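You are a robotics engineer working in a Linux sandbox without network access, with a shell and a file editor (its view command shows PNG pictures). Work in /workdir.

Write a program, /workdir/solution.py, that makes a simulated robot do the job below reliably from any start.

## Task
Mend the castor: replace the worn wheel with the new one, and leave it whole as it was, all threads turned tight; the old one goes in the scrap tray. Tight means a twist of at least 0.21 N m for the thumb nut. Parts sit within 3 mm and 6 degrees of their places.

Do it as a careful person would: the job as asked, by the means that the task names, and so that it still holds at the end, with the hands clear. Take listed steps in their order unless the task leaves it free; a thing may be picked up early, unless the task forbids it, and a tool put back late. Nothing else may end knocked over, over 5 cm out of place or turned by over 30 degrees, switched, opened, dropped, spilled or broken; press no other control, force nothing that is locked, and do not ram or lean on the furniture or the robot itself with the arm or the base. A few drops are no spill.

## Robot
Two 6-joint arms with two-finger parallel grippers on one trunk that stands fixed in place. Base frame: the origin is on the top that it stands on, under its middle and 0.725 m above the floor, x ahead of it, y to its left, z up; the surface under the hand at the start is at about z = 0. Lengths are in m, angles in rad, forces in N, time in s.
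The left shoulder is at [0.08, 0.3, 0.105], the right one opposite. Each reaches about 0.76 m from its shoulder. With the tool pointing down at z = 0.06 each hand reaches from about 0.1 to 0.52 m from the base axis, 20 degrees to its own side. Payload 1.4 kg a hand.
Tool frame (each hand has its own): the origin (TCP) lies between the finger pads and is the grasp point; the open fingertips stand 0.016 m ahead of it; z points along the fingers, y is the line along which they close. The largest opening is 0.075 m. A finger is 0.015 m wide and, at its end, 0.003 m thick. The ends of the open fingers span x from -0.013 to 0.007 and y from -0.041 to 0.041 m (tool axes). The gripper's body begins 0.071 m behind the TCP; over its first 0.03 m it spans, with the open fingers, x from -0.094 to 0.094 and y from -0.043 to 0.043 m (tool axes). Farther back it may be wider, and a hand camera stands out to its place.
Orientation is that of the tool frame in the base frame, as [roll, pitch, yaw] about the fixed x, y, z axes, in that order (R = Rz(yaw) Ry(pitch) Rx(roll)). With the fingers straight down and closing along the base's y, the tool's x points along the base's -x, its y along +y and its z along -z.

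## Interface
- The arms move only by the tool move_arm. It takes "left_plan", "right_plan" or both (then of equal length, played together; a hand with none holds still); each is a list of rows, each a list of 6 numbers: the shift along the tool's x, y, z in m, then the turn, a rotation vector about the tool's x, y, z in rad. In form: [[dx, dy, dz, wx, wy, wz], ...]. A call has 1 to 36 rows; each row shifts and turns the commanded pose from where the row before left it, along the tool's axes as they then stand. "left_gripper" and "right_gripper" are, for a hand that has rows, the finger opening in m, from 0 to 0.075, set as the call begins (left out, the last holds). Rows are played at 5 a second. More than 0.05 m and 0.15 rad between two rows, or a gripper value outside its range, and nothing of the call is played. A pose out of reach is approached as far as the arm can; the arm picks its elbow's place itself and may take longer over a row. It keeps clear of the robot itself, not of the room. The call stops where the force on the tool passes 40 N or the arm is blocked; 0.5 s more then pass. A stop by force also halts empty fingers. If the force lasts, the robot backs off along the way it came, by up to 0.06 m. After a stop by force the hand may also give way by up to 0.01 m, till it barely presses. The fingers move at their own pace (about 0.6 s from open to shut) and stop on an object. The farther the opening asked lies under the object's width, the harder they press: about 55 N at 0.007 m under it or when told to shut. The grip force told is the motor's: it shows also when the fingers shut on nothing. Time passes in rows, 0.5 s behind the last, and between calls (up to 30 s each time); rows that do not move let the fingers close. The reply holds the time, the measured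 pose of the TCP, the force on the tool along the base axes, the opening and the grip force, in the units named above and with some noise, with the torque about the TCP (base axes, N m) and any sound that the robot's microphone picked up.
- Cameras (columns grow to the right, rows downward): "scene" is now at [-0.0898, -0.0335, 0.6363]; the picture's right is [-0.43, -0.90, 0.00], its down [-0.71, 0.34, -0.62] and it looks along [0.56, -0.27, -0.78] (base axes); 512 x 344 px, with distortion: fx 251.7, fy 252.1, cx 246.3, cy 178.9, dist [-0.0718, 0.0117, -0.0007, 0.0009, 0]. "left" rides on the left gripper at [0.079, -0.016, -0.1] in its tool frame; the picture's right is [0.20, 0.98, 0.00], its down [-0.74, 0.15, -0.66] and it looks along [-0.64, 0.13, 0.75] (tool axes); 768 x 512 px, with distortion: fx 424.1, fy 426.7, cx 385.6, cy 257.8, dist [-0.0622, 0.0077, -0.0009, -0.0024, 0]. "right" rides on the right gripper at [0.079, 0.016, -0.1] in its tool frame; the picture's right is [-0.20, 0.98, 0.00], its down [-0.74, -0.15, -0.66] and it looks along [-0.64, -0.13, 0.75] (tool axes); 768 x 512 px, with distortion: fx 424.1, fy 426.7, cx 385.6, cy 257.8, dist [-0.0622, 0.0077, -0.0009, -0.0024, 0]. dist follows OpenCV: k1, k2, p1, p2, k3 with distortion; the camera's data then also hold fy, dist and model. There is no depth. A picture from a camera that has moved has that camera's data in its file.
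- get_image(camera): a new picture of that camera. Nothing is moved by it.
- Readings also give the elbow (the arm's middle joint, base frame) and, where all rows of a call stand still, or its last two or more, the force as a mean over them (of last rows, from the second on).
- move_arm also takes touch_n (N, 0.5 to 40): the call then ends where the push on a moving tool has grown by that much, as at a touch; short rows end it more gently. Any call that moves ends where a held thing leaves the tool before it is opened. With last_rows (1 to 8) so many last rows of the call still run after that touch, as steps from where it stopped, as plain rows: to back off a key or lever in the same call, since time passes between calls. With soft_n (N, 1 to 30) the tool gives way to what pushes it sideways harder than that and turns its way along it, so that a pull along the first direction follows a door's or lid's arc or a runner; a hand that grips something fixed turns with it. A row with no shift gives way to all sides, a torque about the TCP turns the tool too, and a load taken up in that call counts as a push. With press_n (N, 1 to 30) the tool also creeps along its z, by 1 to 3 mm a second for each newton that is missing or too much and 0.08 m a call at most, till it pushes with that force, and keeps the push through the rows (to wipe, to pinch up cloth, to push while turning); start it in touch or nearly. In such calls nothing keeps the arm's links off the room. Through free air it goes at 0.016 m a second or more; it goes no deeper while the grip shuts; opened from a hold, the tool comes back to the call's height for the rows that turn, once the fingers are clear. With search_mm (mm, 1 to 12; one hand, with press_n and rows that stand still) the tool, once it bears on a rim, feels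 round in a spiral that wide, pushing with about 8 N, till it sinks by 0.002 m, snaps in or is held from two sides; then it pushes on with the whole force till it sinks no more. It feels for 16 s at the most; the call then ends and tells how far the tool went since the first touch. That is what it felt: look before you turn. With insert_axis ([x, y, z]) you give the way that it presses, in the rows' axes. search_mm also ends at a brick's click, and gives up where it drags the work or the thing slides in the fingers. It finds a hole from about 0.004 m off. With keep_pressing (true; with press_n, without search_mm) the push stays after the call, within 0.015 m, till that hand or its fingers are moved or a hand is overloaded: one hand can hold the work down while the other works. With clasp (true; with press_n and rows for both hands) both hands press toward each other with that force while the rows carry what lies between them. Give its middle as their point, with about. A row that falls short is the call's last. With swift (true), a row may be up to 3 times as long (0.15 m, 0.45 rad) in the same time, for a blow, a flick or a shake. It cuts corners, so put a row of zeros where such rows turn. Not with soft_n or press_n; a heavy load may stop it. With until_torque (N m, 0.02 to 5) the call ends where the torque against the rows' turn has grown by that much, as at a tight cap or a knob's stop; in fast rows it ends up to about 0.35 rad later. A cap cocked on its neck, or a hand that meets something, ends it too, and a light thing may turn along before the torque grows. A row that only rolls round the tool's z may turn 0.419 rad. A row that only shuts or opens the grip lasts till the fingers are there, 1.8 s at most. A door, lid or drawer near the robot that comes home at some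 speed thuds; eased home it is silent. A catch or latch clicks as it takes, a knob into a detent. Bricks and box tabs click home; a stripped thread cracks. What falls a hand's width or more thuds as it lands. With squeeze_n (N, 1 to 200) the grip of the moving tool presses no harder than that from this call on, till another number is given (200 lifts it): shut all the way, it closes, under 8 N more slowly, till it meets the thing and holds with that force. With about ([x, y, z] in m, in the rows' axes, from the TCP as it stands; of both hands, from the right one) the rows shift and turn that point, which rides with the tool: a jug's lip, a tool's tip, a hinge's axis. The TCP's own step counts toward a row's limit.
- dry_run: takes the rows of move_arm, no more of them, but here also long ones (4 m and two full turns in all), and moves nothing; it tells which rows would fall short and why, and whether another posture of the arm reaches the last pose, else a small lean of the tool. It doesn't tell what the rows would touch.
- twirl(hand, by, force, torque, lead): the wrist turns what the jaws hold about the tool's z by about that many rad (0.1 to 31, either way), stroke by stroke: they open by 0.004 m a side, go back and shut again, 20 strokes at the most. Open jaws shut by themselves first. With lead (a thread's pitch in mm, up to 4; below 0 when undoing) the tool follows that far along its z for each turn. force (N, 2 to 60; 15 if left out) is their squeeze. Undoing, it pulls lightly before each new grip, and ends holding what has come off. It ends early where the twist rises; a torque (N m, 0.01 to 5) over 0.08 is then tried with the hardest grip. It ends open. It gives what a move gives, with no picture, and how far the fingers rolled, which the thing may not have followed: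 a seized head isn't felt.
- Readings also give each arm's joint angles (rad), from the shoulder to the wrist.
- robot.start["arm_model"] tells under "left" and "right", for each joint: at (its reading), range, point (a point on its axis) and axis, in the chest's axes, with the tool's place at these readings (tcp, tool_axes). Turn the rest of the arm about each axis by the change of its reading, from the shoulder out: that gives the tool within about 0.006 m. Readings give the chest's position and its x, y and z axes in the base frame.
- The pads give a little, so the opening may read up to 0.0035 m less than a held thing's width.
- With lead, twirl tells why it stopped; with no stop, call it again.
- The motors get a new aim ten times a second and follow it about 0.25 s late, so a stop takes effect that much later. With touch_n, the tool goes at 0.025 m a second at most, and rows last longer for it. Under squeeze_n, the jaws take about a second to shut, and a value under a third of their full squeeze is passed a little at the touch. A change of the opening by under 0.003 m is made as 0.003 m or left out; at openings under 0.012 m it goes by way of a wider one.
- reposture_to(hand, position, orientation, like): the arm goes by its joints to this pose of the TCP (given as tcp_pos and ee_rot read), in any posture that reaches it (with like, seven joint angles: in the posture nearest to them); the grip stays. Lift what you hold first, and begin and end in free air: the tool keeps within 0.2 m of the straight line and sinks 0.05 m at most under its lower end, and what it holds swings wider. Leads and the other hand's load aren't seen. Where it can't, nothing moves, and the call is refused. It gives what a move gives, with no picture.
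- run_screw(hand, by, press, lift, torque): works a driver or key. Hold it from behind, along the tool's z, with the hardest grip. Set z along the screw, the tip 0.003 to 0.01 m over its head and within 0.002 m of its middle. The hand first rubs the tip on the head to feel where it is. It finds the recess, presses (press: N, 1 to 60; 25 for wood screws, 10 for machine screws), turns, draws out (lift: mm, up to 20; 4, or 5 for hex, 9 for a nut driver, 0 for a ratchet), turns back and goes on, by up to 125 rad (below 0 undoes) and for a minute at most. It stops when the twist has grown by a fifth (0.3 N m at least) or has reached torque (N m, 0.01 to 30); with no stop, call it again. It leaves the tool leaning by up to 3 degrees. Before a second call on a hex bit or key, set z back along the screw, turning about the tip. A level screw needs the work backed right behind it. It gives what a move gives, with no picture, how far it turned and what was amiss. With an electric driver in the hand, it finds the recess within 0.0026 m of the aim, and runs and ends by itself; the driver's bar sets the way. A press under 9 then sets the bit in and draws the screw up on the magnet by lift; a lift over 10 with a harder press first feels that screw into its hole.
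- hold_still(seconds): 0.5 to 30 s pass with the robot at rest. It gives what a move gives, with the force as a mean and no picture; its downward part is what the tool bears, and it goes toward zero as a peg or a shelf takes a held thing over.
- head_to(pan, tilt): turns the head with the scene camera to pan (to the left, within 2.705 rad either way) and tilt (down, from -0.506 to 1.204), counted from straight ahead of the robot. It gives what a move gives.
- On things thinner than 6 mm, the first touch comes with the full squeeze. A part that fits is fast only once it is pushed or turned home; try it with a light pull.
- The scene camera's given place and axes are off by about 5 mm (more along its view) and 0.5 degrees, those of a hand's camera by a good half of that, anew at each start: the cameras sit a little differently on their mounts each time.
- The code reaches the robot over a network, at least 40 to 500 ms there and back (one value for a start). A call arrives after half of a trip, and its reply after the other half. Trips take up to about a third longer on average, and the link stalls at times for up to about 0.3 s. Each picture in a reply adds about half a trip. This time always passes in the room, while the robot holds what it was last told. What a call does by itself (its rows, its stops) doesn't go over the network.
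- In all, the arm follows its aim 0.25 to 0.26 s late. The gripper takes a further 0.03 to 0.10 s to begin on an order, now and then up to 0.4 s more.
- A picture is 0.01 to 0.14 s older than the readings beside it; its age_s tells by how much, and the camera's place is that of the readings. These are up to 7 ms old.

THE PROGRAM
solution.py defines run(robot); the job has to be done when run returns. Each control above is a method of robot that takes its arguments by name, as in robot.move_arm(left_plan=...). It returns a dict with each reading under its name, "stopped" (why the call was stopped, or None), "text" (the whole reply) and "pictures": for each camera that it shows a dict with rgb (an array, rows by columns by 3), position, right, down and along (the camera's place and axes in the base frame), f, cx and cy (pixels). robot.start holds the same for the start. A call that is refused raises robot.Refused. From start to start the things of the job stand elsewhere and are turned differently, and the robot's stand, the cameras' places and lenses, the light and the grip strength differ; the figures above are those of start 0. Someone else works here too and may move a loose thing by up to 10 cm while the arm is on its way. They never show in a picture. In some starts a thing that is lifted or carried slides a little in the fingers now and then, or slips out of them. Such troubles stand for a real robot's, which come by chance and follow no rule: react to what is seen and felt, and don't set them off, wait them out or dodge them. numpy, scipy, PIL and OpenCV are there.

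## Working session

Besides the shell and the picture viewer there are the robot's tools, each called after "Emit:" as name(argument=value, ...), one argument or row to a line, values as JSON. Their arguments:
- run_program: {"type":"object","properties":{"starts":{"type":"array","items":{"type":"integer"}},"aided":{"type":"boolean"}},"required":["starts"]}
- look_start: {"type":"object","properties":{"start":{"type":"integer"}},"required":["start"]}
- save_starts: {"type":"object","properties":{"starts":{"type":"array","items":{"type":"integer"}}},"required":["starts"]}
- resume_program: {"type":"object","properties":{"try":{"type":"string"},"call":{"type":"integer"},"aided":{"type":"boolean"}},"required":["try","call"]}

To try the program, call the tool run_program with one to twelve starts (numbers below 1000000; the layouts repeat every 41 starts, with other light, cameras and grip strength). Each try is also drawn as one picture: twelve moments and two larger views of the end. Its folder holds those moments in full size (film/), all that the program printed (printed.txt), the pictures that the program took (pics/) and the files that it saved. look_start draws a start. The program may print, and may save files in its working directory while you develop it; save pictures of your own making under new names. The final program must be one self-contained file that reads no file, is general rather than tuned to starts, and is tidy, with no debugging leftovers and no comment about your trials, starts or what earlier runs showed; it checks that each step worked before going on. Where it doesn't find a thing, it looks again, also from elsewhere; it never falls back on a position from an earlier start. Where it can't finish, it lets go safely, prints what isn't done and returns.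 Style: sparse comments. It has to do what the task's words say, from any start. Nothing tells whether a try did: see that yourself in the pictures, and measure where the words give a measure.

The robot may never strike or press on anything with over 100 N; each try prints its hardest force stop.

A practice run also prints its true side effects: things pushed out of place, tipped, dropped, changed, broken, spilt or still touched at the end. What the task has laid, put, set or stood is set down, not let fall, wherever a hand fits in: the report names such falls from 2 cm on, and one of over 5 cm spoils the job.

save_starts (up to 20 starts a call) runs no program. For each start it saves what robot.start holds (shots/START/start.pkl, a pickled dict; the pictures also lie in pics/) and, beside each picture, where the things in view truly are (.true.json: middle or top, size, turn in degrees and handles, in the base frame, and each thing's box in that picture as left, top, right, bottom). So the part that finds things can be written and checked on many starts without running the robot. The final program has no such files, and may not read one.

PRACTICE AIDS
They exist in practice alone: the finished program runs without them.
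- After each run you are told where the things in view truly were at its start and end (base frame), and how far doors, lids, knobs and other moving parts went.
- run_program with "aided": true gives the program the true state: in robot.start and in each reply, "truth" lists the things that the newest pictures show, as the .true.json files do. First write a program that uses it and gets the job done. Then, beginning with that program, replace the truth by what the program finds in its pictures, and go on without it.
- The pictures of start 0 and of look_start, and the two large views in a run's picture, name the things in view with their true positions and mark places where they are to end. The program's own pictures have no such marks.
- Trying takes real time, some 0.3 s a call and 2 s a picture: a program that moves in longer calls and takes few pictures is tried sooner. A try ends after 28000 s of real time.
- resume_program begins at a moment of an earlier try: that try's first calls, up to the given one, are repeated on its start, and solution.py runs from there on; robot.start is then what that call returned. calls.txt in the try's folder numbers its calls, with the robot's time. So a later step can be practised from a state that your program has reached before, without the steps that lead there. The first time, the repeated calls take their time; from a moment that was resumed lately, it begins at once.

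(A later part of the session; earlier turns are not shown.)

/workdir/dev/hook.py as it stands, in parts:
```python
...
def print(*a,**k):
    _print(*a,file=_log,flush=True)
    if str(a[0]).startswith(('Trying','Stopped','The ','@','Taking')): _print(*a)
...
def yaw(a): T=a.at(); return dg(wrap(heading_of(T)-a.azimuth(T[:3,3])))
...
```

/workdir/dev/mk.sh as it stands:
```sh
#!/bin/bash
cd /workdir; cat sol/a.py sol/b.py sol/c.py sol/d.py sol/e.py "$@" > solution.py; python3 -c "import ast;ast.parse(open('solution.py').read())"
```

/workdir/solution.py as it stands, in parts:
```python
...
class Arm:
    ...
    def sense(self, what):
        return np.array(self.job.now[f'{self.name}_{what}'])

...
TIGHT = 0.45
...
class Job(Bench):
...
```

Emit:
run_program(
  starts=[249,250,251,252,253,254,255,256,257,258,259,287],
)

```text
start 249: the program ran to its end; ended at 1301 s after 725 calls; force stops 0; side effects: none; picture: runs/070_start249/film.png
truly, at the start (base frame, m): new wheel middle [0.257, 0.381, 0.031], turned -5.0 degrees; side plate middle [0.3, -0.059, 0.099], turned -90.0 degrees; thumb nut middle [0.3, -0.103, 0.111], turned -90.0 degrees; thumb nut middle [0.3, -0.015, 0.111], turned -90.0 degrees; yellow axle cap middle [0.3, -0.015, 0.126], turned -90.0 degrees; worn wheel middle [0.3, -0.015, 0.059], turned -90.0 degrees; scrap tray top [0.31, -0.35, 0.013], turned -90.0 degrees; scrap tray middle [0.31, -0.35, 0.023], turned -90.0 degrees; castor fork in its holder middle [0.3, -0.078, 0.068], turned -90.0 degrees; repair board middle [0.32, -0.015, 0.005], turned -90.0 degrees; ginger sweet carton back flap middle [0.365, -0.645, 0.215], turned to 106.0 degrees (shut 0.0, open 108.0); castor leaflet middle [0.628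, 0.012, 0.133], turned -90.0 degrees; yut throwing stick middle [0.43, 0.682, 0.046], turned -90.0 degrees; yut throwing stick middle [0.43, 0.714, 0.046], turned -90.0 degrees; game tray middle [0.43, 0.73, 0.05], turned -180.0 degrees
truly, at the end (base frame, m): new wheel middle [0.3, -0.014, 0.059], turned -137.0 degrees; side plate middle [0.3, -0.059, 0.099], turned -90.0 degrees; thumb nut middle [0.3, -0.103, 0.111], turned 9.0 degrees; thumb nut middle [0.3, -0.015, 0.111], turned -175.0 degrees; yellow axle cap middle [0.3, -0.015, 0.126], turned -97.0 degrees; worn wheel middle [0.308, -0.35, 0.035], turned -149.0 degrees; scrap tray top [0.31, -0.35, 0.013], turned -90.0 degrees; scrap tray middle [0.31, -0.35, 0.023], turned -90.0 degrees; castor fork in its holder middle [0.3, -0.077, 0.068], turned -90.0 degrees; ginger sweet carton back flap middle [0.365, -0.645, 0.215], turned to 106.0 degrees (shut 0.0, open 108.0); repair board middle [0.32, -0.015, 0.005], turned -90.0 degrees; yut throwing stick middle [0.43, 0.682, 0.046], turned -90.0 degrees; ginger sweet carton left flap middle [0.274, -0.78, 0.216], turned to 100.0 degrees (shut 0.0, open 108.0)
truly, parts that move: ginger sweet carton back flap turns from 0 (shut) to 108 (open) degrees: 106 at the start, 106 to 106 on the way, 106 at the end; ginger sweet carton left flap turns from 0 (shut) to 108 (open) degrees: 100 at the start, 100 to 100 on the way, 100 at the end
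The castor has its new wheel, and the worn one is in the scrap tray.

start 250: the program ran to its end; ended at 1148 s after 733 calls; force stops 0; side effects: none; picture: runs/070_start250/film.png
truly, at the start (base frame, m): new wheel middle [0.214, 0.371, 0.031], turned 69.0 degrees; side plate middle [0.25, -0.059, 0.099], turned -90.0 degrees; thumb nut middle [0.25, -0.103, 0.111], turned -90.0 degrees; thumb nut middle [0.25, -0.015, 0.111], turned -90.0 degrees; yellow axle cap middle [0.25, -0.015, 0.126], turned -90.0 degrees; worn wheel middle [0.25, -0.015, 0.059], turned -90.0 degrees; scrap tray top [0.26, -0.35, 0.013], turned -90.0 degrees; scrap tray middle [0.26, -0.35, 0.023], turned -90.0 degrees; castor leaflet middle [0.547, -0.106, 0.133], turned -90.0 degrees; castor fork in its holder middle [0.25, -0.078, 0.068], turned -90.0 degrees; repair board middle [0.27, -0.015, 0.005], turned -90.0 degrees; ginger sweet carton back flap middle [0.315, -0.645, 0.215], turned to 106.0 degrees (shut 0.0, open 108.0); yut throwing stick middle [0.38, 0.682, 0.046], turned -90.0 degrees; yut throwing stick middle [0.38, 0.714, 0.046], turned -90.0 degrees; game tray middle [0.38, 0.73, 0.05], turned -180.0 degrees
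truly, at the end (base frame, m): new wheel middle [0.25, -0.015, 0.059], turned -78.0 degrees; side plate middle [0.25, -0.059, 0.099], turned -90.0 degrees; thumb nut middle [0.25, -0.103, 0.111], turned 97.0 degrees; thumb nut middle [0.25, -0.015, 0.111], turned -106.0 degrees; yellow axle cap middle [0.25, -0.015, 0.126], turned -92.0 degrees; worn wheel middle [0.258, -0.35, 0.035], turned -158.0 degrees; scrap tray top [0.26, -0.35, 0.013], turned -90.0 degrees; scrap tray middle [0.26, -0.35, 0.023], turned -90.0 degrees; castor fork in its holder middle [0.25, -0.078, 0.068], turned -90.0 degrees; ginger sweet carton back flap middle [0.315, -0.645, 0.215], turned to 106.0 degrees (shut 0.0, open 108.0); repair board middle [0.27, -0.015, 0.005], turned -90.0 degrees; yut throwing stick middle [0.38, 0.682, 0.046], turned -90.0 degrees; castor leaflet middle [0.547, -0.106, 0.133], turned -90.0 degrees; yut throwing stick middle [0.38, 0.714, 0.046], turned -90.0 degrees; ginger sweet bag middle [0.314, -0.782, 0.132], turned 0.0 degrees; ginger sweet carton middle [0.315, -0.78, 0.125], turned 0.0 degrees
truly, parts that move: ginger sweet carton back flap turns from 0 (shut) to 108 (open) degrees: 106 at the start, 106 to 106 on the way, 106 at the end; ginger sweet carton left flap turns from 0 (shut) to 108 (open) degrees: 100 at the start, 100 to 100 on the way, 100 at the end
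The castor has its new wheel, and the worn one is in the scrap tray.

start 251: the program ran to its end; ended at 1226 s after 803 calls; force stops 0; side effects: none; picture: runs/070_start251/film.png
truly, at the start (base frame, m): new wheel middle [0.302, 0.513, 0.031], turned 99.0 degrees; side plate middle [0.3, 0.041, 0.099], turned -90.0 degrees; thumb nut middle [0.3, -0.003, 0.111], turned -90.0 degrees; thumb nut middle [0.3, 0.085, 0.111], turned -90.0 degrees; yellow axle cap middle [0.3, 0.085, 0.126], turned -90.0 degrees; worn wheel middle [0.3, 0.085, 0.059], turned -90.0 degrees; scrap tray top [0.31, -0.25, 0.013], turned -90.0 degrees; scrap tray middle [0.31, -0.25, 0.023], turned -90.0 degrees; castor leaflet middle [0.574, 0.189, 0.133], turned -85.0 degrees; repair board middle [0.32, 0.085, 0.005], turned -90.0 degrees; castor fork in its holder middle [0.3, 0.022, 0.068], turned -90.0 degrees; mackerel tin middle [0.67, -0.65, 0.115], turned -10.0 degrees
truly, at the end (base frame, m): new wheel middle [0.3, 0.085, 0.059], turned 16.0 degrees; side plate middle [0.299, 0.041, 0.099], turned -90.0 degrees; thumb nut middle [0.3, -0.003, 0.111], turned 47.0 degrees; thumb nut middle [0.3, 0.085, 0.111], turned 35.0 degrees; yellow axle cap middle [0.3, 0.085, 0.126], turned -60.0 degrees; worn wheel middle [0.307, -0.252, 0.035], turned -137.0 degrees; scrap tray top [0.31, -0.25, 0.013], turned -90.0 degrees; scrap tray middle [0.31, -0.25, 0.023], turned -90.0 degrees; ginger sweet carton back flap middle [0.365, -0.545, 0.215], turned to 106.0 degrees (shut 0.0, open 108.0); repair board middle [0.32, 0.085, 0.005], turned -90.0 degrees; ginger sweet carton left flap middle [0.274, -0.68, 0.216], turned to 100.0 degrees (shut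 0.0, open 108.0); ginger sweet bag middle [0.364, -0.682, 0.132], turned 0.0 degrees; ginger sweet carton middle [0.365, -0.68, 0.125], turned 0.0 degrees; castor fork in its holder middle [0.3, 0.022, 0.068], turned -90.0 degrees; castor leaflet middle [0.574, 0.189, 0.133], turned -85.0 degrees
truly, parts that move: ginger sweet carton back flap turns from 0 (shut) to 108 (open) degrees: 106 at the start, 106 to 106 on the way, 106 at the end; ginger sweet carton right flap turns from 0 (shut) to 108 (open) degrees: 98 at the start, 98 to 98 on the way, 98 at the end; ginger sweet carton left flap turns from 0 (shut) to 108 (open) degrees: 100 at the start, 100 to 100 on the way, 100 at the end
Trying again: the axle nut slipped out of the fingers.
Trying again: the rear nut slipped out of the fingers.
The castor has its new wheel, and the worn one is in the scrap tray.

start 252: the program ran to its end; ended at 1187 s after 722 calls; force stops 0; side effects: none; picture: runs/070_start252/film.png
truly, at the start (base frame, m): new wheel middle [0.283, 0.561, 0.028], turned 88.0 degrees; side plate middle [0.3, 0.041, 0.099], turned -90.0 degrees; thumb nut middle [0.3, -0.003, 0.111], turned -90.0 degrees; thumb nut middle [0.3, 0.085, 0.111], turned -90.0 degrees; yellow axle cap middle [0.3, 0.085, 0.126], turned -90.0 degrees; worn wheel middle [0.3, 0.085, 0.059], turned -90.0 degrees; scrap tray top [0.31, -0.25, 0.013], turned -90.0 degrees; scrap tray middle [0.31, -0.25, 0.023], turned -90.0 degrees; repair board middle [0.32, 0.085, 0.005], turned -90.0 degrees; castor leaflet middle [0.572, 0.074, 0.133], turned -89.0 degrees; castor fork in its holder middle [0.3, 0.022, 0.068], turned -90.0 degrees; ginger sweet carton middle [0.365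, -0.68, 0.125], turned 0.0 degrees; mackerel tin middle [0.67, -0.65, 0.115], turned -10.0 degrees
truly, at the end (base frame, m): new wheel middle [0.3, 0.085, 0.059], turned -5.0 degrees; side plate middle [0.3, 0.041, 0.099], turned -90.0 degrees; thumb nut middle [0.3, -0.003, 0.111], turned 21.0 degrees; thumb nut middle [0.3, 0.085, 0.111], turned 64.0 degrees; yellow axle cap middle [0.3, 0.085, 0.126], turned -60.0 degrees; worn wheel middle [0.311, -0.252, 0.035], turned -137.0 degrees; scrap tray top [0.31, -0.25, 0.013], turned -90.0 degrees; scrap tray middle [0.31, -0.25, 0.023], turned -90.0 degrees; ginger sweet carton back flap middle [0.365, -0.545, 0.215], turned to 106.0 degrees (shut 0.0, open 108.0); repair board middle [0.32, 0.085, 0.005], turned -90.0 degrees; ginger sweet carton left flap middle [0.274, -0.68, 0.216], turned to 100.0 degrees (shut 0.0, open 108.0); ginger sweet bag middle [0.364, -0.682, 0.132], turned 0.0 degrees; ginger sweet carton middle [0.365, -0.68, 0.125], turned 0.0 degrees; castor fork in its holder middle [0.3, 0.022, 0.068], turned -90.0 degrees
truly, parts that move: ginger sweet carton back flap turns from 0 (shut) to 108 (open) degrees: 106 at the start, 106 to 106 on the way, 106 at the end; ginger sweet carton right flap turns from 0 (shut) to 108 (open) degrees: 98 at the start, 98 to 98 on the way, 98 at the end; ginger sweet carton left flap turns from 0 (shut) to 108 (open) degrees: 100 at the start, 100 to 100 on the way, 100 at the end
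The castor has its new wheel, and the worn one is in the scrap tray.

start 253: the program ran to its end; ended at 1118 s after 761 calls; force stops 0; side effects: none; picture: runs/070_start253/film.png
truly, at the start (base frame, m): new wheel middle [0.242, 0.383, 0.031], turned -77.0 degrees; side plate middle [0.3, 0.041, 0.099], turned -90.0 degrees; thumb nut middle [0.3, -0.003, 0.111], turned -90.0 degrees; thumb nut middle [0.3, 0.085, 0.111], turned -90.0 degrees; yellow axle cap middle [0.3, 0.085, 0.126], turned -90.0 degrees; worn wheel middle [0.3, 0.085, 0.059], turned -90.0 degrees; scrap tray top [0.31, -0.25, 0.013], turned -90.0 degrees; scrap tray middle [0.31, -0.25, 0.023], turned -90.0 degrees; repair board middle [0.32, 0.085, 0.005], turned -90.0 degrees; castor leaflet middle [0.564, 0.076, 0.133], turned -91.0 degrees; castor fork in its holder middle [0.3, 0.022, 0.068], turned -90.0 degrees; ginger sweet carton middle [0.365, -0.68, 0.125], turned 0.0 degrees; mackerel tin middle [0.67, -0.65, 0.115], turned -10.0 degrees
truly, at the end (base frame, m): new wheel middle [0.3, 0.085, 0.059], turned 157.0 degrees; side plate middle [0.3, 0.042, 0.099], turned -90.0 degrees; thumb nut middle [0.3, -0.003, 0.111], turned 42.0 degrees; thumb nut middle [0.3, 0.085, 0.111], turned 52.0 degrees; yellow axle cap middle [0.3, 0.085, 0.126], turned -60.0 degrees; worn wheel middle [0.311, -0.249, 0.035], turned -137.0 degrees; scrap tray top [0.31, -0.25, 0.013], turned -90.0 degrees; scrap tray middle [0.31, -0.25, 0.023], turned -90.0 degrees; ginger sweet carton back flap middle [0.365, -0.545, 0.215], turned to 106.0 degrees (shut 0.0, open 108.0); repair board middle [0.32, 0.085, 0.005], turned -90.0 degrees; ginger sweet carton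 left flap middle [0.274, -0.68, 0.216], turned to 100.0 degrees (shut 0.0, open 108.0); ginger sweet bag middle [0.364, -0.682, 0.132], turned 0.0 degrees; ginger sweet carton middle [0.365, -0.68, 0.125], turned 0.0 degrees; castor fork in its holder middle [0.3, 0.023, 0.068], turned -90.0 degrees; castor leaflet middle [0.564, 0.076, 0.133], turned -91.0 degrees
truly, parts that move: ginger sweet carton back flap turns from 0 (shut) to 108 (open) degrees: 106 at the start, 106 to 106 on the way, 106 at the end; ginger sweet carton right flap turns from 0 (shut) to 108 (open) degrees: 98 at the start, 98 to 98 on the way, 98 at the end; ginger sweet carton left flap turns from 0 (shut) to 108 (open) degrees: 100 at the start, 100 to 100 on the way, 100 at the end
The castor has its new wheel, and the worn one is in the scrap tray.

start 254: the program ran to its end; ended at 1098 s after 723 calls; force stops 0; side effects: none; picture: runs/070_start254/film.png
truly, at the start (base frame, m): new wheel middle [0.306, 0.073, 0.031], turned 56.0 degrees; side plate middle [0.3, -0.159, 0.099], turned -90.0 degrees; thumb nut middle [0.3, -0.203, 0.111], turned -90.0 degrees; thumb nut middle [0.3, -0.115, 0.111], turned -90.0 degrees; yellow axle cap middle [0.3, -0.115, 0.126], turned -90.0 degrees; worn wheel middle [0.3, -0.115, 0.059], turned -90.0 degrees; castor fork in its holder middle [0.3, -0.178, 0.068], turned -90.0 degrees; scrap tray middle [0.31, -0.45, 0.023], turned -90.0 degrees; castor leaflet middle [0.598, -0.2, 0.133], turned -95.0 degrees; repair board middle [0.32, -0.115, 0.005], turned -90.0 degrees; yut throwing stick middle [0.43, 0.582, 0.046], turned -90.0 degrees; yut throwing stick middle [0.43, 0.614, 0.046], turned -90.0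 degrees; game tray middle [0.43, 0.63, 0.05], turned -180.0 degrees; new year envelope middle [0.65, 0.65, 0.036], its own corners [[0.597, 0.564, 0.035], [0.687, 0.556, 0.035], [0.703, 0.736, 0.035], [0.613, 0.744, 0.035]], 100% lying open
truly, at the end (base frame, m): new wheel middle [0.3, -0.115, 0.059], turned 38.0 degrees; white spacer middle [0.3, -0.115, 0.087], turned -61.0 degrees; side plate middle [0.3, -0.16, 0.099], turned -90.0 degrees; thumb nut middle [0.3, -0.203, 0.111], turned 25.0 degrees; thumb nut middle [0.3, -0.115, 0.111], turned 26.0 degrees; yellow axle cap middle [0.3, -0.115, 0.126], turned -79.0 degrees; worn wheel middle [0.307, -0.448, 0.035], turned -152.0 degrees; scrap tray top [0.31, -0.45, 0.013], turned -90.0 degrees; scrap tray middle [0.31, -0.45, 0.023], turned -90.0 degrees; castor fork in its holder middle [0.3, -0.178, 0.068], turned -90.0 degrees; repair board middle [0.32, -0.115, 0.005], turned -90.0 degrees; yut throwing stick middle [0.43, 0.582, 0.046], turned -90.0 degrees; yut throwing stick middle [0.43, 0.614, 0.046], turned -90.0 degrees; game tray middle [0.43, 0.63, 0.05], turned -180.0 degrees; yut throwing stick middle [0.43, 0.646, 0.046], turned -90.0 degrees; castor leaflet middle [0.598, -0.2, 0.133], turned -95.0 degrees
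truly, parts that move: ginger sweet carton back flap turns from 0 (shut) to 108 (open) degrees: 106 at the start, 106 to 106 on the way, 106 at the end
The castor has its new wheel, and the worn one is in the scrap tray.

start 255: the program ran to its end; ended at 1138 s after 754 calls; force stops 0; side effects: none; picture: runs/070_start255/film.png
truly, at the start (base frame, m): new wheel middle [0.232, 0.376, 0.031], turned 119.0 degrees; side plate middle [0.3, 0.041, 0.099], turned -90.0 degrees; thumb nut middle [0.3, -0.003, 0.111], turned -90.0 degrees; thumb nut middle [0.3, 0.085, 0.111], turned -90.0 degrees; yellow axle cap middle [0.3, 0.085, 0.126], turned -90.0 degrees; worn wheel middle [0.3, 0.085, 0.059], turned -90.0 degrees; scrap tray top [0.31, -0.25, 0.013], turned -90.0 degrees; scrap tray middle [0.31, -0.25, 0.023], turned -90.0 degrees; repair board middle [0.32, 0.085, 0.005], turned -90.0 degrees; castor leaflet middle [0.58, 0.106, 0.133], turned -88.0 degrees; castor fork in its holder middle [0.3, 0.022, 0.068], turned -90.0 degrees; ginger sweet carton middle [0.365, -0.68, 0.125], turned 0.0 degrees; mackerel tin middle [0.67, -0.65, 0.115], turned -10.0 degrees
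truly, at the end (base frame, m): new wheel middle [0.299, 0.085, 0.059], turned -11.0 degrees; side plate middle [0.299, 0.041, 0.099], turned -90.0 degrees; thumb nut middle [0.299, -0.003, 0.111], turned 41.0 degrees; thumb nut middle [0.299, 0.085, 0.111], turned 58.0 degrees; yellow axle cap middle [0.299, 0.085, 0.126], turned -90.0 degrees; worn wheel middle [0.308, -0.253, 0.035], turned -138.0 degrees; scrap tray top [0.31, -0.25, 0.013], turned -90.0 degrees; scrap tray middle [0.31, -0.25, 0.023], turned -90.0 degrees; ginger sweet carton back flap middle [0.365, -0.545, 0.215], turned to 106.0 degrees (shut 0.0, open 108.0); repair board middle [0.32, 0.085, 0.005], turned -90.0 degrees; ginger sweet carton left flap middle [0.274, -0.68, 0.216], turned to 100.0 degrees (shut 0.0, open 108.0); ginger sweet bag middle [0.364, -0.682, 0.132], turned 0.0 degrees; ginger sweet carton middle [0.365, -0.68, 0.125], turned 0.0 degrees; castor fork in its holder middle [0.299, 0.023, 0.068], turned -90.0 degrees; castor leaflet middle [0.58, 0.106, 0.133], turned -88.0 degrees
truly, parts that move: ginger sweet carton back flap turns from 0 (shut) to 108 (open) degrees: 106 at the start, 106 to 106 on the way, 106 at the end; ginger sweet carton right flap turns from 0 (shut) to 108 (open) degrees: 98 at the start, 98 to 98 on the way, 98 at the end; ginger sweet carton left flap turns from 0 (shut) to 108 (open) degrees: 100 at the start, 100 to 100 on the way, 100 at the end
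The castor has its new wheel, and the worn one is in the scrap tray.

start 256: the program ran to its end; ended at 1122 s after 735 calls; force stops 0; side effects: none; picture: runs/070_start256/film.png
truly, at the start (base frame, m): new wheel middle [0.223, 0.202, 0.031], turned -165.0 degrees; side plate middle [0.3, -0.059, 0.099], turned -90.0 degrees; thumb nut middle [0.3, -0.103, 0.111], turned -90.0 degrees; thumb nut middle [0.3, -0.015, 0.111], turned -90.0 degrees; yellow axle cap middle [0.3, -0.015, 0.126], turned -90.0 degrees; worn wheel middle [0.3, -0.015, 0.059], turned -90.0 degrees; scrap tray top [0.31, -0.35, 0.013], turned -90.0 degrees; scrap tray middle [0.31, -0.35, 0.023], turned -90.0 degrees; castor fork in its holder middle [0.3, -0.078, 0.068], turned -90.0 degrees; repair board middle [0.32, -0.015, 0.005], turned -90.0 degrees; castor leaflet middle [0.594, 0.011, 0.133], turned -97.0 degrees; ginger sweet carton back flap middle [0.365, -0.645, 0.215], turned to 106.0 degrees (shut 0.0, open 108.0); yut throwing stick middle [0.43, 0.682, 0.046], turned -90.0 degrees; yut throwing stick middle [0.43, 0.714, 0.046], turned -90.0 degrees; game tray middle [0.43, 0.73, 0.05], turned -180.0 degrees
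truly, at the end (base frame, m): new wheel middle [0.3, -0.015, 0.059], turned 114.0 degrees; white spacer middle [0.3, -0.015, 0.087], turned -109.0 degrees; side plate middle [0.3, -0.059, 0.099], turned -90.0 degrees; thumb nut middle [0.3, -0.103, 0.111], turned 41.0 degrees; thumb nut middle [0.3, -0.015, 0.111], turned 5.0 degrees; yellow axle cap middle [0.3, -0.015, 0.126], turned -117.0 degrees; worn wheel middle [0.31, -0.349, 0.035], turned -152.0 degrees; scrap tray top [0.31, -0.35, 0.013], turned -90.0 degrees; scrap tray middle [0.31, -0.35, 0.023], turned -90.0 degrees; castor fork in its holder middle [0.3, -0.078, 0.068], turned -90.0 degrees; ginger sweet carton back flap middle [0.365, -0.645, 0.215], turned to 106.0 degrees (shut 0.0, open 108.0); repair board middle [0.32, -0.015, 0.005], turned -90.0 degrees; yut throwing stick middle [0.43, 0.682, 0.046], turned -90.0 degrees; yut throwing stick middle [0.43, 0.714, 0.046], turned -90.0 degrees
truly, parts that move: ginger sweet carton back flap turns from 0 (shut) to 108 (open) degrees: 106 at the start, 106 to 106 on the way, 106 at the end; ginger sweet carton left flap turns from 0 (shut) to 108 (open) degrees: 100 at the start, 100 to 100 on the way, 100 at the end
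The castor has its new wheel, and the worn one is in the scrap tray.

start 257: the program ran to its end; ended at 1384 s after 720 calls; force stops 0; side effects: none; picture: runs/070_start257/film.png
truly, at the start (base frame, m): new wheel middle [0.209, 0.449, 0.031], turned -84.0 degrees; side plate middle [0.3, 0.041, 0.099], turned -90.0 degrees; thumb nut middle [0.3, -0.003, 0.111], turned -90.0 degrees; thumb nut middle [0.3, 0.085, 0.111], turned -90.0 degrees; yellow axle cap middle [0.3, 0.085, 0.126], turned -90.0 degrees; worn wheel middle [0.3, 0.085, 0.059], turned -90.0 degrees; scrap tray top [0.31, -0.25, 0.013], turned -90.0 degrees; scrap tray middle [0.31, -0.25, 0.023], turned -90.0 degrees; repair board middle [0.32, 0.085, 0.005], turned -90.0 degrees; castor fork in its holder middle [0.3, 0.022, 0.068], turned -90.0 degrees; castor leaflet middle [0.59, -0.027, 0.133], turned -85.0 degrees; ginger sweet carton middle [0.365, -0.68, 0.125], turned 0.0 degrees; mackerel tin middle [0.67, -0.65, 0.115], turned -10.0 degrees
truly, at the end (base frame, m): new wheel middle [0.3, 0.085, 0.059], turned -173.0 degrees; side plate middle [0.301, 0.042, 0.099], turned -90.0 degrees; thumb nut middle [0.3, -0.003, 0.111], turned 34.0 degrees; thumb nut middle [0.3, 0.085, 0.111], turned 33.0 degrees; yellow axle cap middle [0.3, 0.085, 0.126], turned -69.0 degrees; worn wheel middle [0.31, -0.251, 0.035], turned -141.0 degrees; scrap tray top [0.31, -0.25, 0.013], turned -90.0 degrees; scrap tray middle [0.31, -0.25, 0.023], turned -90.0 degrees; ginger sweet carton back flap middle [0.365, -0.545, 0.215], turned to 106.0 degrees (shut 0.0, open 108.0); repair board middle [0.32, 0.085, 0.005], turned -90.0 degrees; ginger sweet carton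 left flap middle [0.274, -0.68, 0.216], turned to 100.0 degrees (shut 0.0, open 108.0); ginger sweet bag middle [0.364, -0.682, 0.132], turned 0.0 degrees; ginger sweet carton middle [0.365, -0.68, 0.125], turned 0.0 degrees; castor fork in its holder middle [0.3, 0.023, 0.068], turned -90.0 degrees
truly, parts that move: ginger sweet carton back flap turns from 0 (shut) to 108 (open) degrees: 106 at the start, 106 to 106 on the way, 106 at the end; ginger sweet carton right flap turns from 0 (shut) to 108 (open) degrees: 98 at the start, 98 to 98 on the way, 98 at the end; ginger sweet carton left flap turns from 0 (shut) to 108 (open) degrees: 100 at the start, 100 to 100 on the way, 100 at the end
Trying again: the cap slipped out of the fingers.
The castor has its new wheel, and the worn one is in the scrap tray.

start 258: the program ran to its end; ended at 1311 s after 727 calls; force stops 0; side effects: none; picture: runs/070_start258/film.png
truly, at the start (base frame, m): new wheel middle [0.249, 0.402, 0.031], turned 174.0 degrees; side plate middle [0.3, -0.059, 0.099], turned -90.0 degrees; thumb nut middle [0.3, -0.103, 0.111], turned -90.0 degrees; thumb nut middle [0.3, -0.015, 0.111], turned -90.0 degrees; yellow axle cap middle [0.3, -0.015, 0.126], turned -90.0 degrees; worn wheel middle [0.3, -0.015, 0.059], turned -90.0 degrees; scrap tray top [0.31, -0.35, 0.013], turned -90.0 degrees; scrap tray middle [0.31, -0.35, 0.023], turned -90.0 degrees; castor fork in its holder middle [0.3, -0.078, 0.068], turned -90.0 degrees; castor leaflet middle [0.554, -0.031, 0.133], turned -90.0 degrees; repair board middle [0.32, -0.015, 0.005], turned -90.0 degrees; ginger sweet carton back flap middle [0.365, -0.645, 0.215], turned to 106.0 degrees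 (shut 0.0, open 108.0); yut throwing stick middle [0.43, 0.682, 0.046], turned -90.0 degrees; yut throwing stick middle [0.43, 0.714, 0.046], turned -90.0 degrees; game tray middle [0.43, 0.73, 0.05], turned -180.0 degrees
truly, at the end (base frame, m): new wheel middle [0.3, -0.015, 0.059], turned 32.0 degrees; side plate middle [0.3, -0.058, 0.099], turned -90.0 degrees; thumb nut middle [0.3, -0.103, 0.111], turned 24.0 degrees; thumb nut middle [0.3, -0.015, 0.111], turned 7.0 degrees; yellow axle cap middle [0.3, -0.015, 0.126], turned -117.0 degrees; worn wheel middle [0.312, -0.348, 0.035], turned -152.0 degrees; scrap tray top [0.31, -0.35, 0.013], turned -90.0 degrees; scrap tray middle [0.31, -0.35, 0.023], turned -90.0 degrees; castor fork in its holder middle [0.3, -0.077, 0.068], turned -90.0 degrees; ginger sweet carton back flap middle [0.365, -0.645, 0.215], turned to 106.0 degrees (shut 0.0, open 108.0); repair board middle [0.32, -0.015, 0.005], turned -90.0 degrees; yut throwing stick middle [0.43, 0.682, 0.046], turned -90.0 degrees; yut throwing stick middle [0.43, 0.714, 0.046], turned -90.0 degrees
truly, parts that move: ginger sweet carton back flap turns from 0 (shut) to 108 (open) degrees: 106 at the start, 106 to 106 on the way, 106 at the end; ginger sweet carton left flap turns from 0 (shut) to 108 (open) degrees: 100 at the start, 100 to 100 on the way, 100 at the end
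The castor has its new wheel, and the worn one is in the scrap tray.

start 259: the program ran to its end; ended at 1097 s after 734 calls; force stops 0; side effects: none; picture: runs/070_start259/film.png
truly, at the start (base frame, m): new wheel middle [0.245, 0.047, 0.031], turned 99.0 degrees; side plate middle [0.3, -0.159, 0.099], turned -90.0 degrees; thumb nut middle [0.3, -0.203, 0.111], turned -90.0 degrees; thumb nut middle [0.3, -0.115, 0.111], turned -90.0 degrees; yellow axle cap middle [0.3, -0.115, 0.126], turned -90.0 degrees; worn wheel middle [0.3, -0.115, 0.059], turned -90.0 degrees; castor fork in its holder middle [0.3, -0.178, 0.068], turned -90.0 degrees; scrap tray middle [0.31, -0.45, 0.023], turned -90.0 degrees; repair board middle [0.32, -0.115, 0.005], turned -90.0 degrees; castor leaflet middle [0.595, -0.112, 0.133], turned -95.0 degrees; yut throwing stick middle [0.43, 0.582, 0.046], turned -90.0 degrees; yut throwing stick middle [0.43, 0.614, 0.046], turned -90.0 degrees; game tray middle [0.43, 0.63, 0.05], turned -180.0 degrees; new year envelope middle [0.65, 0.65, 0.036], its own corners [[0.597, 0.564, 0.035], [0.687, 0.556, 0.035], [0.703, 0.736, 0.035], [0.613, 0.744, 0.035]], 100% lying open
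truly, at the end (base frame, m): new wheel middle [0.299, -0.115, 0.059], turned 74.0 degrees; white spacer middle [0.3, -0.116, 0.087], turned -89.0 degrees; side plate middle [0.3, -0.16, 0.099], turned -90.0 degrees; thumb nut middle [0.3, -0.203, 0.111], turned 158.0 degrees; thumb nut middle [0.3, -0.115, 0.111], turned 40.0 degrees; yellow axle cap middle [0.3, -0.115, 0.126], turned -103.0 degrees; worn wheel middle [0.305, -0.447, 0.035], turned -156.0 degrees; scrap tray top [0.31, -0.45, 0.013], turned -90.0 degrees; scrap tray middle [0.31, -0.45, 0.023], turned -90.0 degrees; castor fork in its holder middle [0.3, -0.178, 0.068], turned -90.0 degrees; repair board middle [0.32, -0.115, 0.005], turned -90.0 degrees; game tray middle [0.43, 0.63, 0.05], turned -180.0 degrees; yut throwing stick middle [0.43, 0.646, 0.046], turned -90.0 degrees; yut throwing stick middle [0.43, 0.678, 0.046], turned -90.0 degrees; ginger sweet carton back flap middle [0.365, -0.745, 0.215], turned to 106.0 degrees (shut 0.0, open 108.0); castor leaflet middle [0.595, -0.112, 0.133], turned -95.0 degrees
truly, parts that move: ginger sweet carton back flap turns from 0 (shut) to 108 (open) degrees: 106 at the start, 106 to 106 on the way, 106 at the end
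The castor has its new wheel, and the worn one is in the scrap tray.

start 287: the program ran to its end; ended at 1240 s after 710 calls; force stops 0; side effects: none; picture: runs/070_start287/film.png
truly, at the start (base frame, m): new wheel middle [0.308, 0.042, 0.031], turned 170.0 degrees; side plate middle [0.3, -0.159, 0.099], turned -90.0 degrees; thumb nut middle [0.3, -0.203, 0.111], turned -90.0 degrees; thumb nut middle [0.3, -0.115, 0.111], turned -90.0 degrees; yellow axle cap middle [0.3, -0.115, 0.126], turned -90.0 degrees; worn wheel middle [0.3, -0.115, 0.059], turned -90.0 degrees; scrap tray top [0.31, -0.45, 0.013], turned -90.0 degrees; castor fork in its holder middle [0.3, -0.178, 0.068], turned -90.0 degrees; scrap tray middle [0.31, -0.45, 0.023], turned -90.0 degrees; repair board middle [0.32, -0.115, 0.005], turned -90.0 degrees; castor leaflet middle [0.572, -0.118, 0.133], turned -93.0 degrees; yut throwing stick middle [0.43, 0.582, 0.046], turned -90.0 degrees; yut throwing stick middle [0.43, 0.614, 0.046], turned -90.0 degrees; game tray middle [0.43, 0.63, 0.05], turned -180.0 degrees; new year envelope middle [0.65, 0.65, 0.036], its own corners [[0.597, 0.564, 0.035], [0.687, 0.556, 0.035], [0.703, 0.736, 0.035], [0.613, 0.744, 0.035]], 100% lying open
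truly, at the end (base frame, m): new wheel middle [0.3, -0.115, 0.059], turned 153.0 degrees; side plate middle [0.3, -0.16, 0.099], turned -90.0 degrees; thumb nut middle [0.3, -0.203, 0.111], turned 36.0 degrees; thumb nut middle [0.3, -0.115, 0.111], turned 98.0 degrees; yellow axle cap middle [0.3, -0.115, 0.126], turned -119.0 degrees; worn wheel middle [0.308, -0.448, 0.035], turned -153.0 degrees; scrap tray top [0.31, -0.45, 0.013], turned -90.0 degrees; scrap tray middle [0.31, -0.45, 0.023], turned -90.0 degrees; castor fork in its holder middle [0.3, -0.178, 0.068], turned -90.0 degrees; repair board middle [0.32, -0.115, 0.005], turned -90.0 degrees; yut throwing stick middle [0.43, 0.614, 0.046], turned -90.0 degrees; game tray middle [0.43, 0.63, 0.05], turned -180.0 degrees; yut throwing stick middle [0.43, 0.646, 0.046], turned -90.0 degrees; yut throwing stick middle [0.43, 0.678, 0.046], turned -90.0 degrees; castor leaflet middle [0.572, -0.118, 0.133], turned -93.0 degrees
truly, parts that move: ginger sweet carton back flap turns from 0 (shut) to 108 (open) degrees: 106 at the start, 106 to 106 on the way, 106 at the end
The castor has its new wheel, and the worn one is in the scrap tray.
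```

```bash
cd /workdir; grep -n "until_torque" runs/070_start251/calls.txt | grep "0.45" | cut -c1-400 | head -4; echo; for d in runs/070_start*; do echo -n "$d: "; grep "0\.45" $d/calls.txt | grep -c until_torque; done; head -3 runs/070_start251/calls.txt | cut -c1-300
```

```text
runs/070_start249: 0
runs/070_start250: 0
runs/070_start251: 0
runs/070_start252: 0
runs/070_start253: 0
runs/070_start254: 0
runs/070_start255: 0
runs/070_start256: 0
runs/070_start257: 0
runs/070_start258: 0
runs/070_start259: 0
runs/070_start287: 0
1 2.1 s move_arm
2 3.9 s move_arm
3 4.7 s move_arm
```

View /workdir/runs/070_start287/film.png

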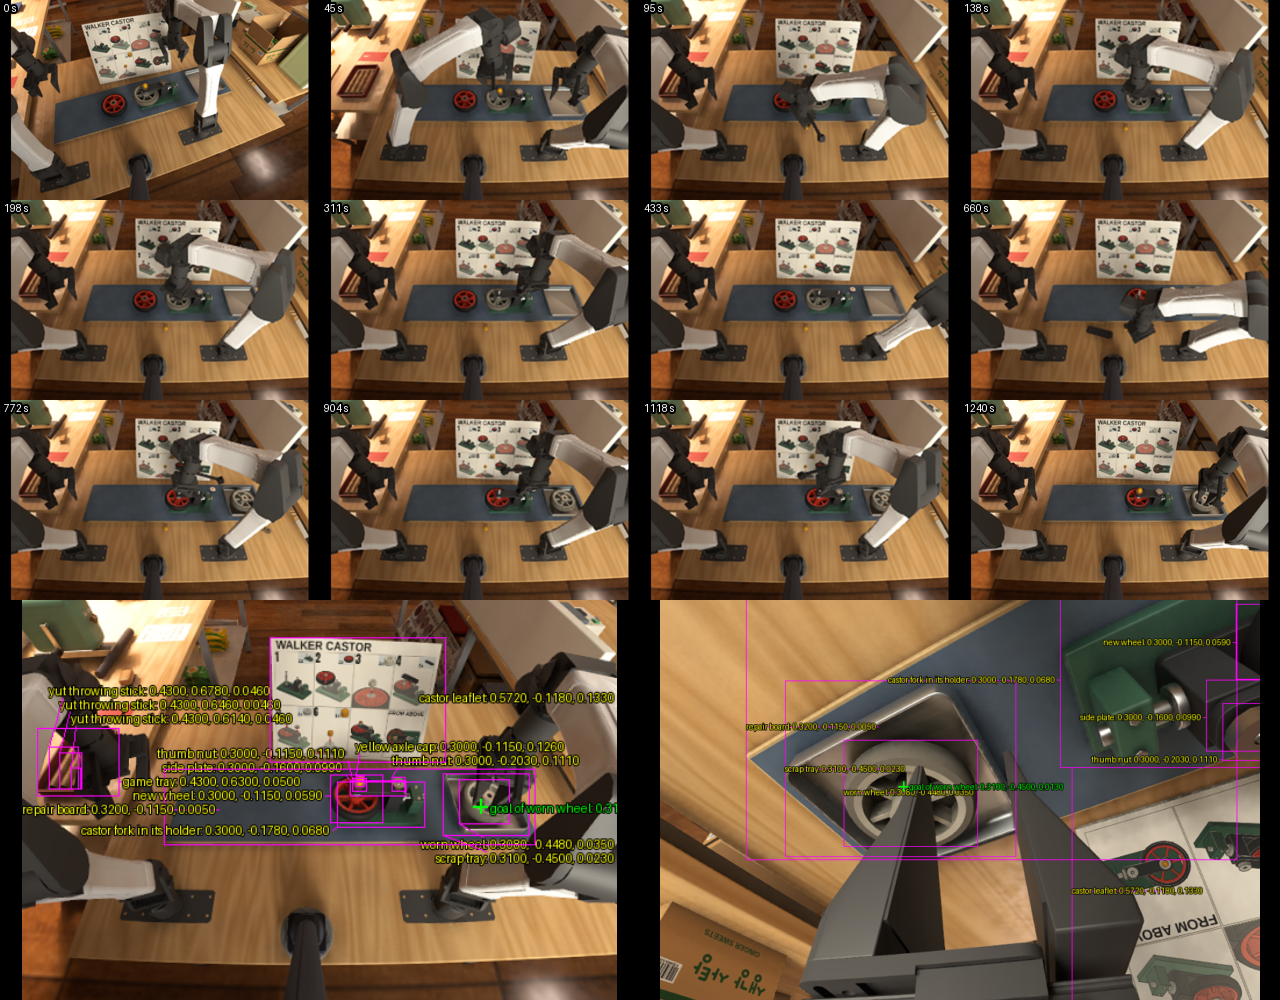

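```bash
cd /workdir; grep -h -A1 "tight yaw" runs/06[05]_start*/log.txt | head -8 | cut -c1-250; grep -h "tight yaw" runs/05[89]_start*/log.txt runs/06[05]_start*/log.txt | wc -l; sed -n 1,226p sol/c.py | grep -n "def grip" -A22; grep -n "move_arm" runs/070_start251/calls.txt | cut -d' ' -f4- | sort | uniq -c | sort -rn | head -5
```

```text
0
207:    def grip(self, part, squeeze, over=0.003):
208-        """Shut the fingers. Tells whether they hold something as wide as this part."""
209-        for _ in range(3):
210-            self.play([STILL] * 2, 0, squeeze_n=squeeze)
211-            if self.sense('finger_gap') < part.width + 0.001:
212-                break
213-        return -0.005 < self.sense('finger_gap') - part.width < over
214-
215-    def open(self, gap):
216-        self.load = None
217-        self.play([STILL], gap)
218-
219-    def lost(self):
220-        return self.sense('finger_gap') < self.load.width - 0.007
221-
222-    def holding(self):
223-        """Where the held part is."""
224-        return self.at() @ self.load.offset
225-
226-
    690 move_arm
```

```bash
cd /workdir; grep -l "tight" runs/*/log.txt | awk -F/ '{print substr($2,1,3)}' | uniq -c | tail -8; grep -h "tight" runs/06[05]_start*/log.txt | head -6 | cut -c1-260; grep -n "def state" -A6 dev/hook.py; grep -n "TRACE" dev/hook.py dev/mk.sh | head -5
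```

```text
39:def state(a,tag=''):
40-    j=a.job; T=a.at()
41-    print(tag,'t%.1f'%j.now['clock'],'tcp',rel(j,T[:3,3]),'part',rel(j,(T@a.load.offset)[:3,3]) if a.load else '','F',a.sense('wrist_force'),'Tq',a.sense('ft_torque'),'gap',a.sense('finger_gap'),'lag',mm((a.aim-a.reading())[:3,3]))
42-def show(j,*keys):
43-    for t in D.truth or []:
44-        if 'centre' in t and any(k in t['name'] for k in keys): print('     truth',t['name'],mm(np.array(t['centre'])-D.axle(j)),t.get('yaw'),t.get('tilt'))
45-def save(j,name):
dev/hook.py:76:TRACE=False
```

```bash
cd /workdir; cat > dev/e24.py <<'EOF'

_swing=Job.swing
def swing(j,arm,nut,end,pace,climb=0.0,**o):
    if o.get('until_torque')==TIGHT:
        t0,y0=arm.sense('ft_torque')[2],arm.yaw()
        stop=_swing(j,arm,nut,end,pace,climb,**o)
        print('@ %s: torque z %.2f -> %.2f, yaw %.0f -> %.0f, %s'%(nut.name,t0,arm.sense('ft_torque')[2],y0,arm.yaw(),stop))
        return stop
    return _swing(j,arm,nut,end,pace,climb,**o)
Job.swing=swing
EOF
dev/mk.sh dev/hook.py dev/e24.py; tail -25 solution.py | head -14
```

```text
def recover(j,p):
    print('RECOVER',p.name); save(j,'r%d'%D.n); show(j,p.name.split()[-1]); _recover(j,p); show(j,p.name.split()[-1])
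Job.recover=recover
def steps(j,first=0,last=17):
    j.steps=j.steps[first:]
    for k in range(first,last): j.persist(*j.steps[0]); del j.steps[0]
    save(j,'end')

def auto(robot,run):
    import glob
    c=robot.start['clock']; best=[]
    for f in glob.glob('/workdir/runs/%s_start*/log.txt'%run):
        for l in open(f):
            if l.startswith('SAVED'): _,n,t=l.split(); best.append((abs(float(t)-c),f[:-7]+n+'.state'))
```

Emit:
run_program(
  starts=[246,187],
  aided=true,
)

```text
start 246: the program ran to its end; ended at 1118 s after 740 calls; force stops 0; side effects: none; picture: runs/071_start246/film.png
truly, at the start (base frame, m): new wheel middle [0.308, 0.042, 0.031], turned 170.0 degrees; side plate middle [0.3, -0.159, 0.099], turned -90.0 degrees; thumb nut middle [0.3, -0.203, 0.111], turned -90.0 degrees; thumb nut middle [0.3, -0.115, 0.111], turned -90.0 degrees; yellow axle cap middle [0.3, -0.115, 0.126], turned -90.0 degrees; worn wheel middle [0.3, -0.115, 0.059], turned -90.0 degrees; castor fork in its holder middle [0.3, -0.178, 0.068], turned -90.0 degrees; scrap tray middle [0.31, -0.45, 0.023], turned -90.0 degrees; repair board middle [0.32, -0.115, 0.005], turned -90.0 degrees; castor leaflet middle [0.572, -0.118, 0.133], turned -93.0 degrees; yut throwing stick middle [0.43, 0.582, 0.046], turned -90.0 degrees; yut throwing stick middle [0.43, 0.614, 0.046], turned -90.0 degrees; game tray middle [0.43, 0.63, 0.05], turned -180.0 degrees; new year envelope middle [0.65, 0.65, 0.036], its own corners [[0.597, 0.564, 0.035], [0.687, 0.556, 0.035], [0.703, 0.736, 0.035], [0.613, 0.744, 0.035]], 100% lying open
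truly, at the end (base frame, m): new wheel middle [0.3, -0.115, 0.059], turned 150.0 degrees; side plate middle [0.3, -0.159, 0.099], turned -90.0 degrees; thumb nut middle [0.3, -0.203, 0.111], turned 38.0 degrees; thumb nut middle [0.3, -0.115, 0.111], turned 71.0 degrees; yellow axle cap middle [0.3, -0.115, 0.126], turned -119.0 degrees; worn wheel middle [0.307, -0.448, 0.035], turned -156.0 degrees; scrap tray top [0.31, -0.45, 0.013], turned -90.0 degrees; scrap tray middle [0.31, -0.45, 0.023], turned -90.0 degrees; castor fork in its holder middle [0.3, -0.178, 0.068], turned -90.0 degrees; repair board middle [0.32, -0.115, 0.005], turned -90.0 degrees; yut throwing stick middle [0.43, 0.614, 0.046], turned -90.0 degrees; game tray middle [0.43, 0.63, 0.05], turned -180.0 degrees; yut throwing stick middle [0.43, 0.646, 0.046], turned -90.0 degrees; yut throwing stick middle [0.43, 0.678, 0.046], turned -90.0 degrees; ginger sweet carton back flap middle [0.365, -0.745, 0.215], turned to 106.0 degrees (shut 0.0, open 108.0); castor leaflet middle [0.572, -0.118, 0.133], turned -93.0 degrees
truly, parts that move: ginger sweet carton back flap turns from 0 (shut) to 108 (open) degrees: 106 at the start, 106 to 106 on the way, 106 at the end; ginger sweet carton left flap turns from 0 (shut) to 108 (open) degrees: 100 at the start, 100 to 100 on the way, 100 at the end
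Trying again: the new wheel slipped out of the fingers.
@ rear nut: torque z 0.06 -> 0.06, yaw 45 -> 36, stopped in row 6 (right hand): the torque grew by the amount asked; the commanded pose is now the measured one
@ axle nut: torque z -0.05 -> 0.02, yaw 45 -> 37, stopped in row 6 (right hand): the torque grew by the amount asked; the commanded pose is now the measured one
The castor has its new wheel, and the worn one is in the scrap tray.

start 187: the program ran to its end; ended at 1447 s after 790 calls; force stops 0; side effects: none; picture: runs/071_start187/film.png
truly, at the start (base frame, m): new wheel middle [0.246, 0.391, 0.031], turned -125.0 degrees; side plate middle [0.3, -0.059, 0.099], turned -90.0 degrees; thumb nut middle [0.3, -0.103, 0.111], turned -90.0 degrees; thumb nut middle [0.3, -0.015, 0.111], turned -90.0 degrees; yellow axle cap middle [0.3, -0.015, 0.126], turned -90.0 degrees; worn wheel middle [0.3, -0.015, 0.059], turned -90.0 degrees; scrap tray top [0.31, -0.35, 0.013], turned -90.0 degrees; scrap tray middle [0.31, -0.35, 0.023], turned -90.0 degrees; castor fork in its holder middle [0.3, -0.078, 0.068], turned -90.0 degrees; castor leaflet middle [0.587, 0.078, 0.133], turned -93.0 degrees; repair board middle [0.32, -0.015, 0.005], turned -90.0 degrees; ginger sweet carton back flap middle [0.365, -0.645, 0.215], turned to 106.0 degrees (shut 0.0, open 108.0); yut throwing stick middle [0.43, 0.682, 0.046], turned -90.0 degrees; yut throwing stick middle [0.43, 0.714, 0.046], turned -90.0 degrees; game tray middle [0.43, 0.73, 0.05], turned -180.0 degrees
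truly, at the end (base frame, m): new wheel middle [0.3, -0.015, 0.059], turned 98.0 degrees; side plate middle [0.3, -0.059, 0.099], turned -90.0 degrees; thumb nut middle [0.3, -0.103, 0.111], turned 22.0 degrees; thumb nut middle [0.3, -0.015, 0.111], turned -23.0 degrees; yellow axle cap middle [0.3, -0.015, 0.126], turned -93.0 degrees; worn wheel middle [0.309, -0.349, 0.035], turned -152.0 degrees; scrap tray top [0.31, -0.35, 0.013], turned -90.0 degrees; scrap tray middle [0.31, -0.35, 0.023], turned -90.0 degrees; castor fork in its holder middle [0.3, -0.078, 0.068], turned -90.0 degrees; ginger sweet carton back flap middle [0.365, -0.645, 0.215], turned to 106.0 degrees (shut 0.0, open 108.0); repair board middle [0.32, -0.015, 0.005], turned -90.0 degrees; yut throwing stick middle [0.43, 0.682, 0.046], turned -90.0 degrees; yut throwing stick middle [0.43, 0.714, 0.046], turned -90.0 degrees; ginger sweet carton left flap middle [0.274, -0.78, 0.216], turned to 100.0 degrees (shut 0.0, open 108.0)
truly, parts that move: ginger sweet carton back flap turns from 0 (shut) to 108 (open) degrees: 106 at the start, 106 to 106 on the way, 106 at the end; ginger sweet carton left flap turns from 0 (shut) to 108 (open) degrees: 100 at the start, 100 to 100 on the way, 100 at the end
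@ rear nut: torque z -0.01 -> 0.04, yaw 46 -> 37, stopped in row 6 (right hand): the torque grew by the amount asked; the commanded pose is now the measured one
@ axle nut: torque z 0.12 -> 0.05, yaw 46 -> 37, stopped in row 7 (right hand): the torque grew by the amount asked; the commanded pose is now the measured one
The castor has its new wheel, and the worn one is in the scrap tray.
```

```bash
cd /workdir; cp solution_070.py solution.py; cmp solution.py runs/070_start249/solution.py && echo same; ps aux --sort=-%cpu | head -4 | cut -c1-160
```

```text
same
USER       PID %CPU %MEM    VSZ   RSS TTY      STAT START   TIME COMMAND
root         1  0.8  0.3  67656 14752 ?        S<Ll 00:02  11:25 /process_api --firecracker-init --addr 0.0.0.0:2024 --max-ws-buffer-size 32768 --block-local-co
root     15029  0.8  0.0      0     0 ?        I    17:36   2:19 [kdamond.0]
```

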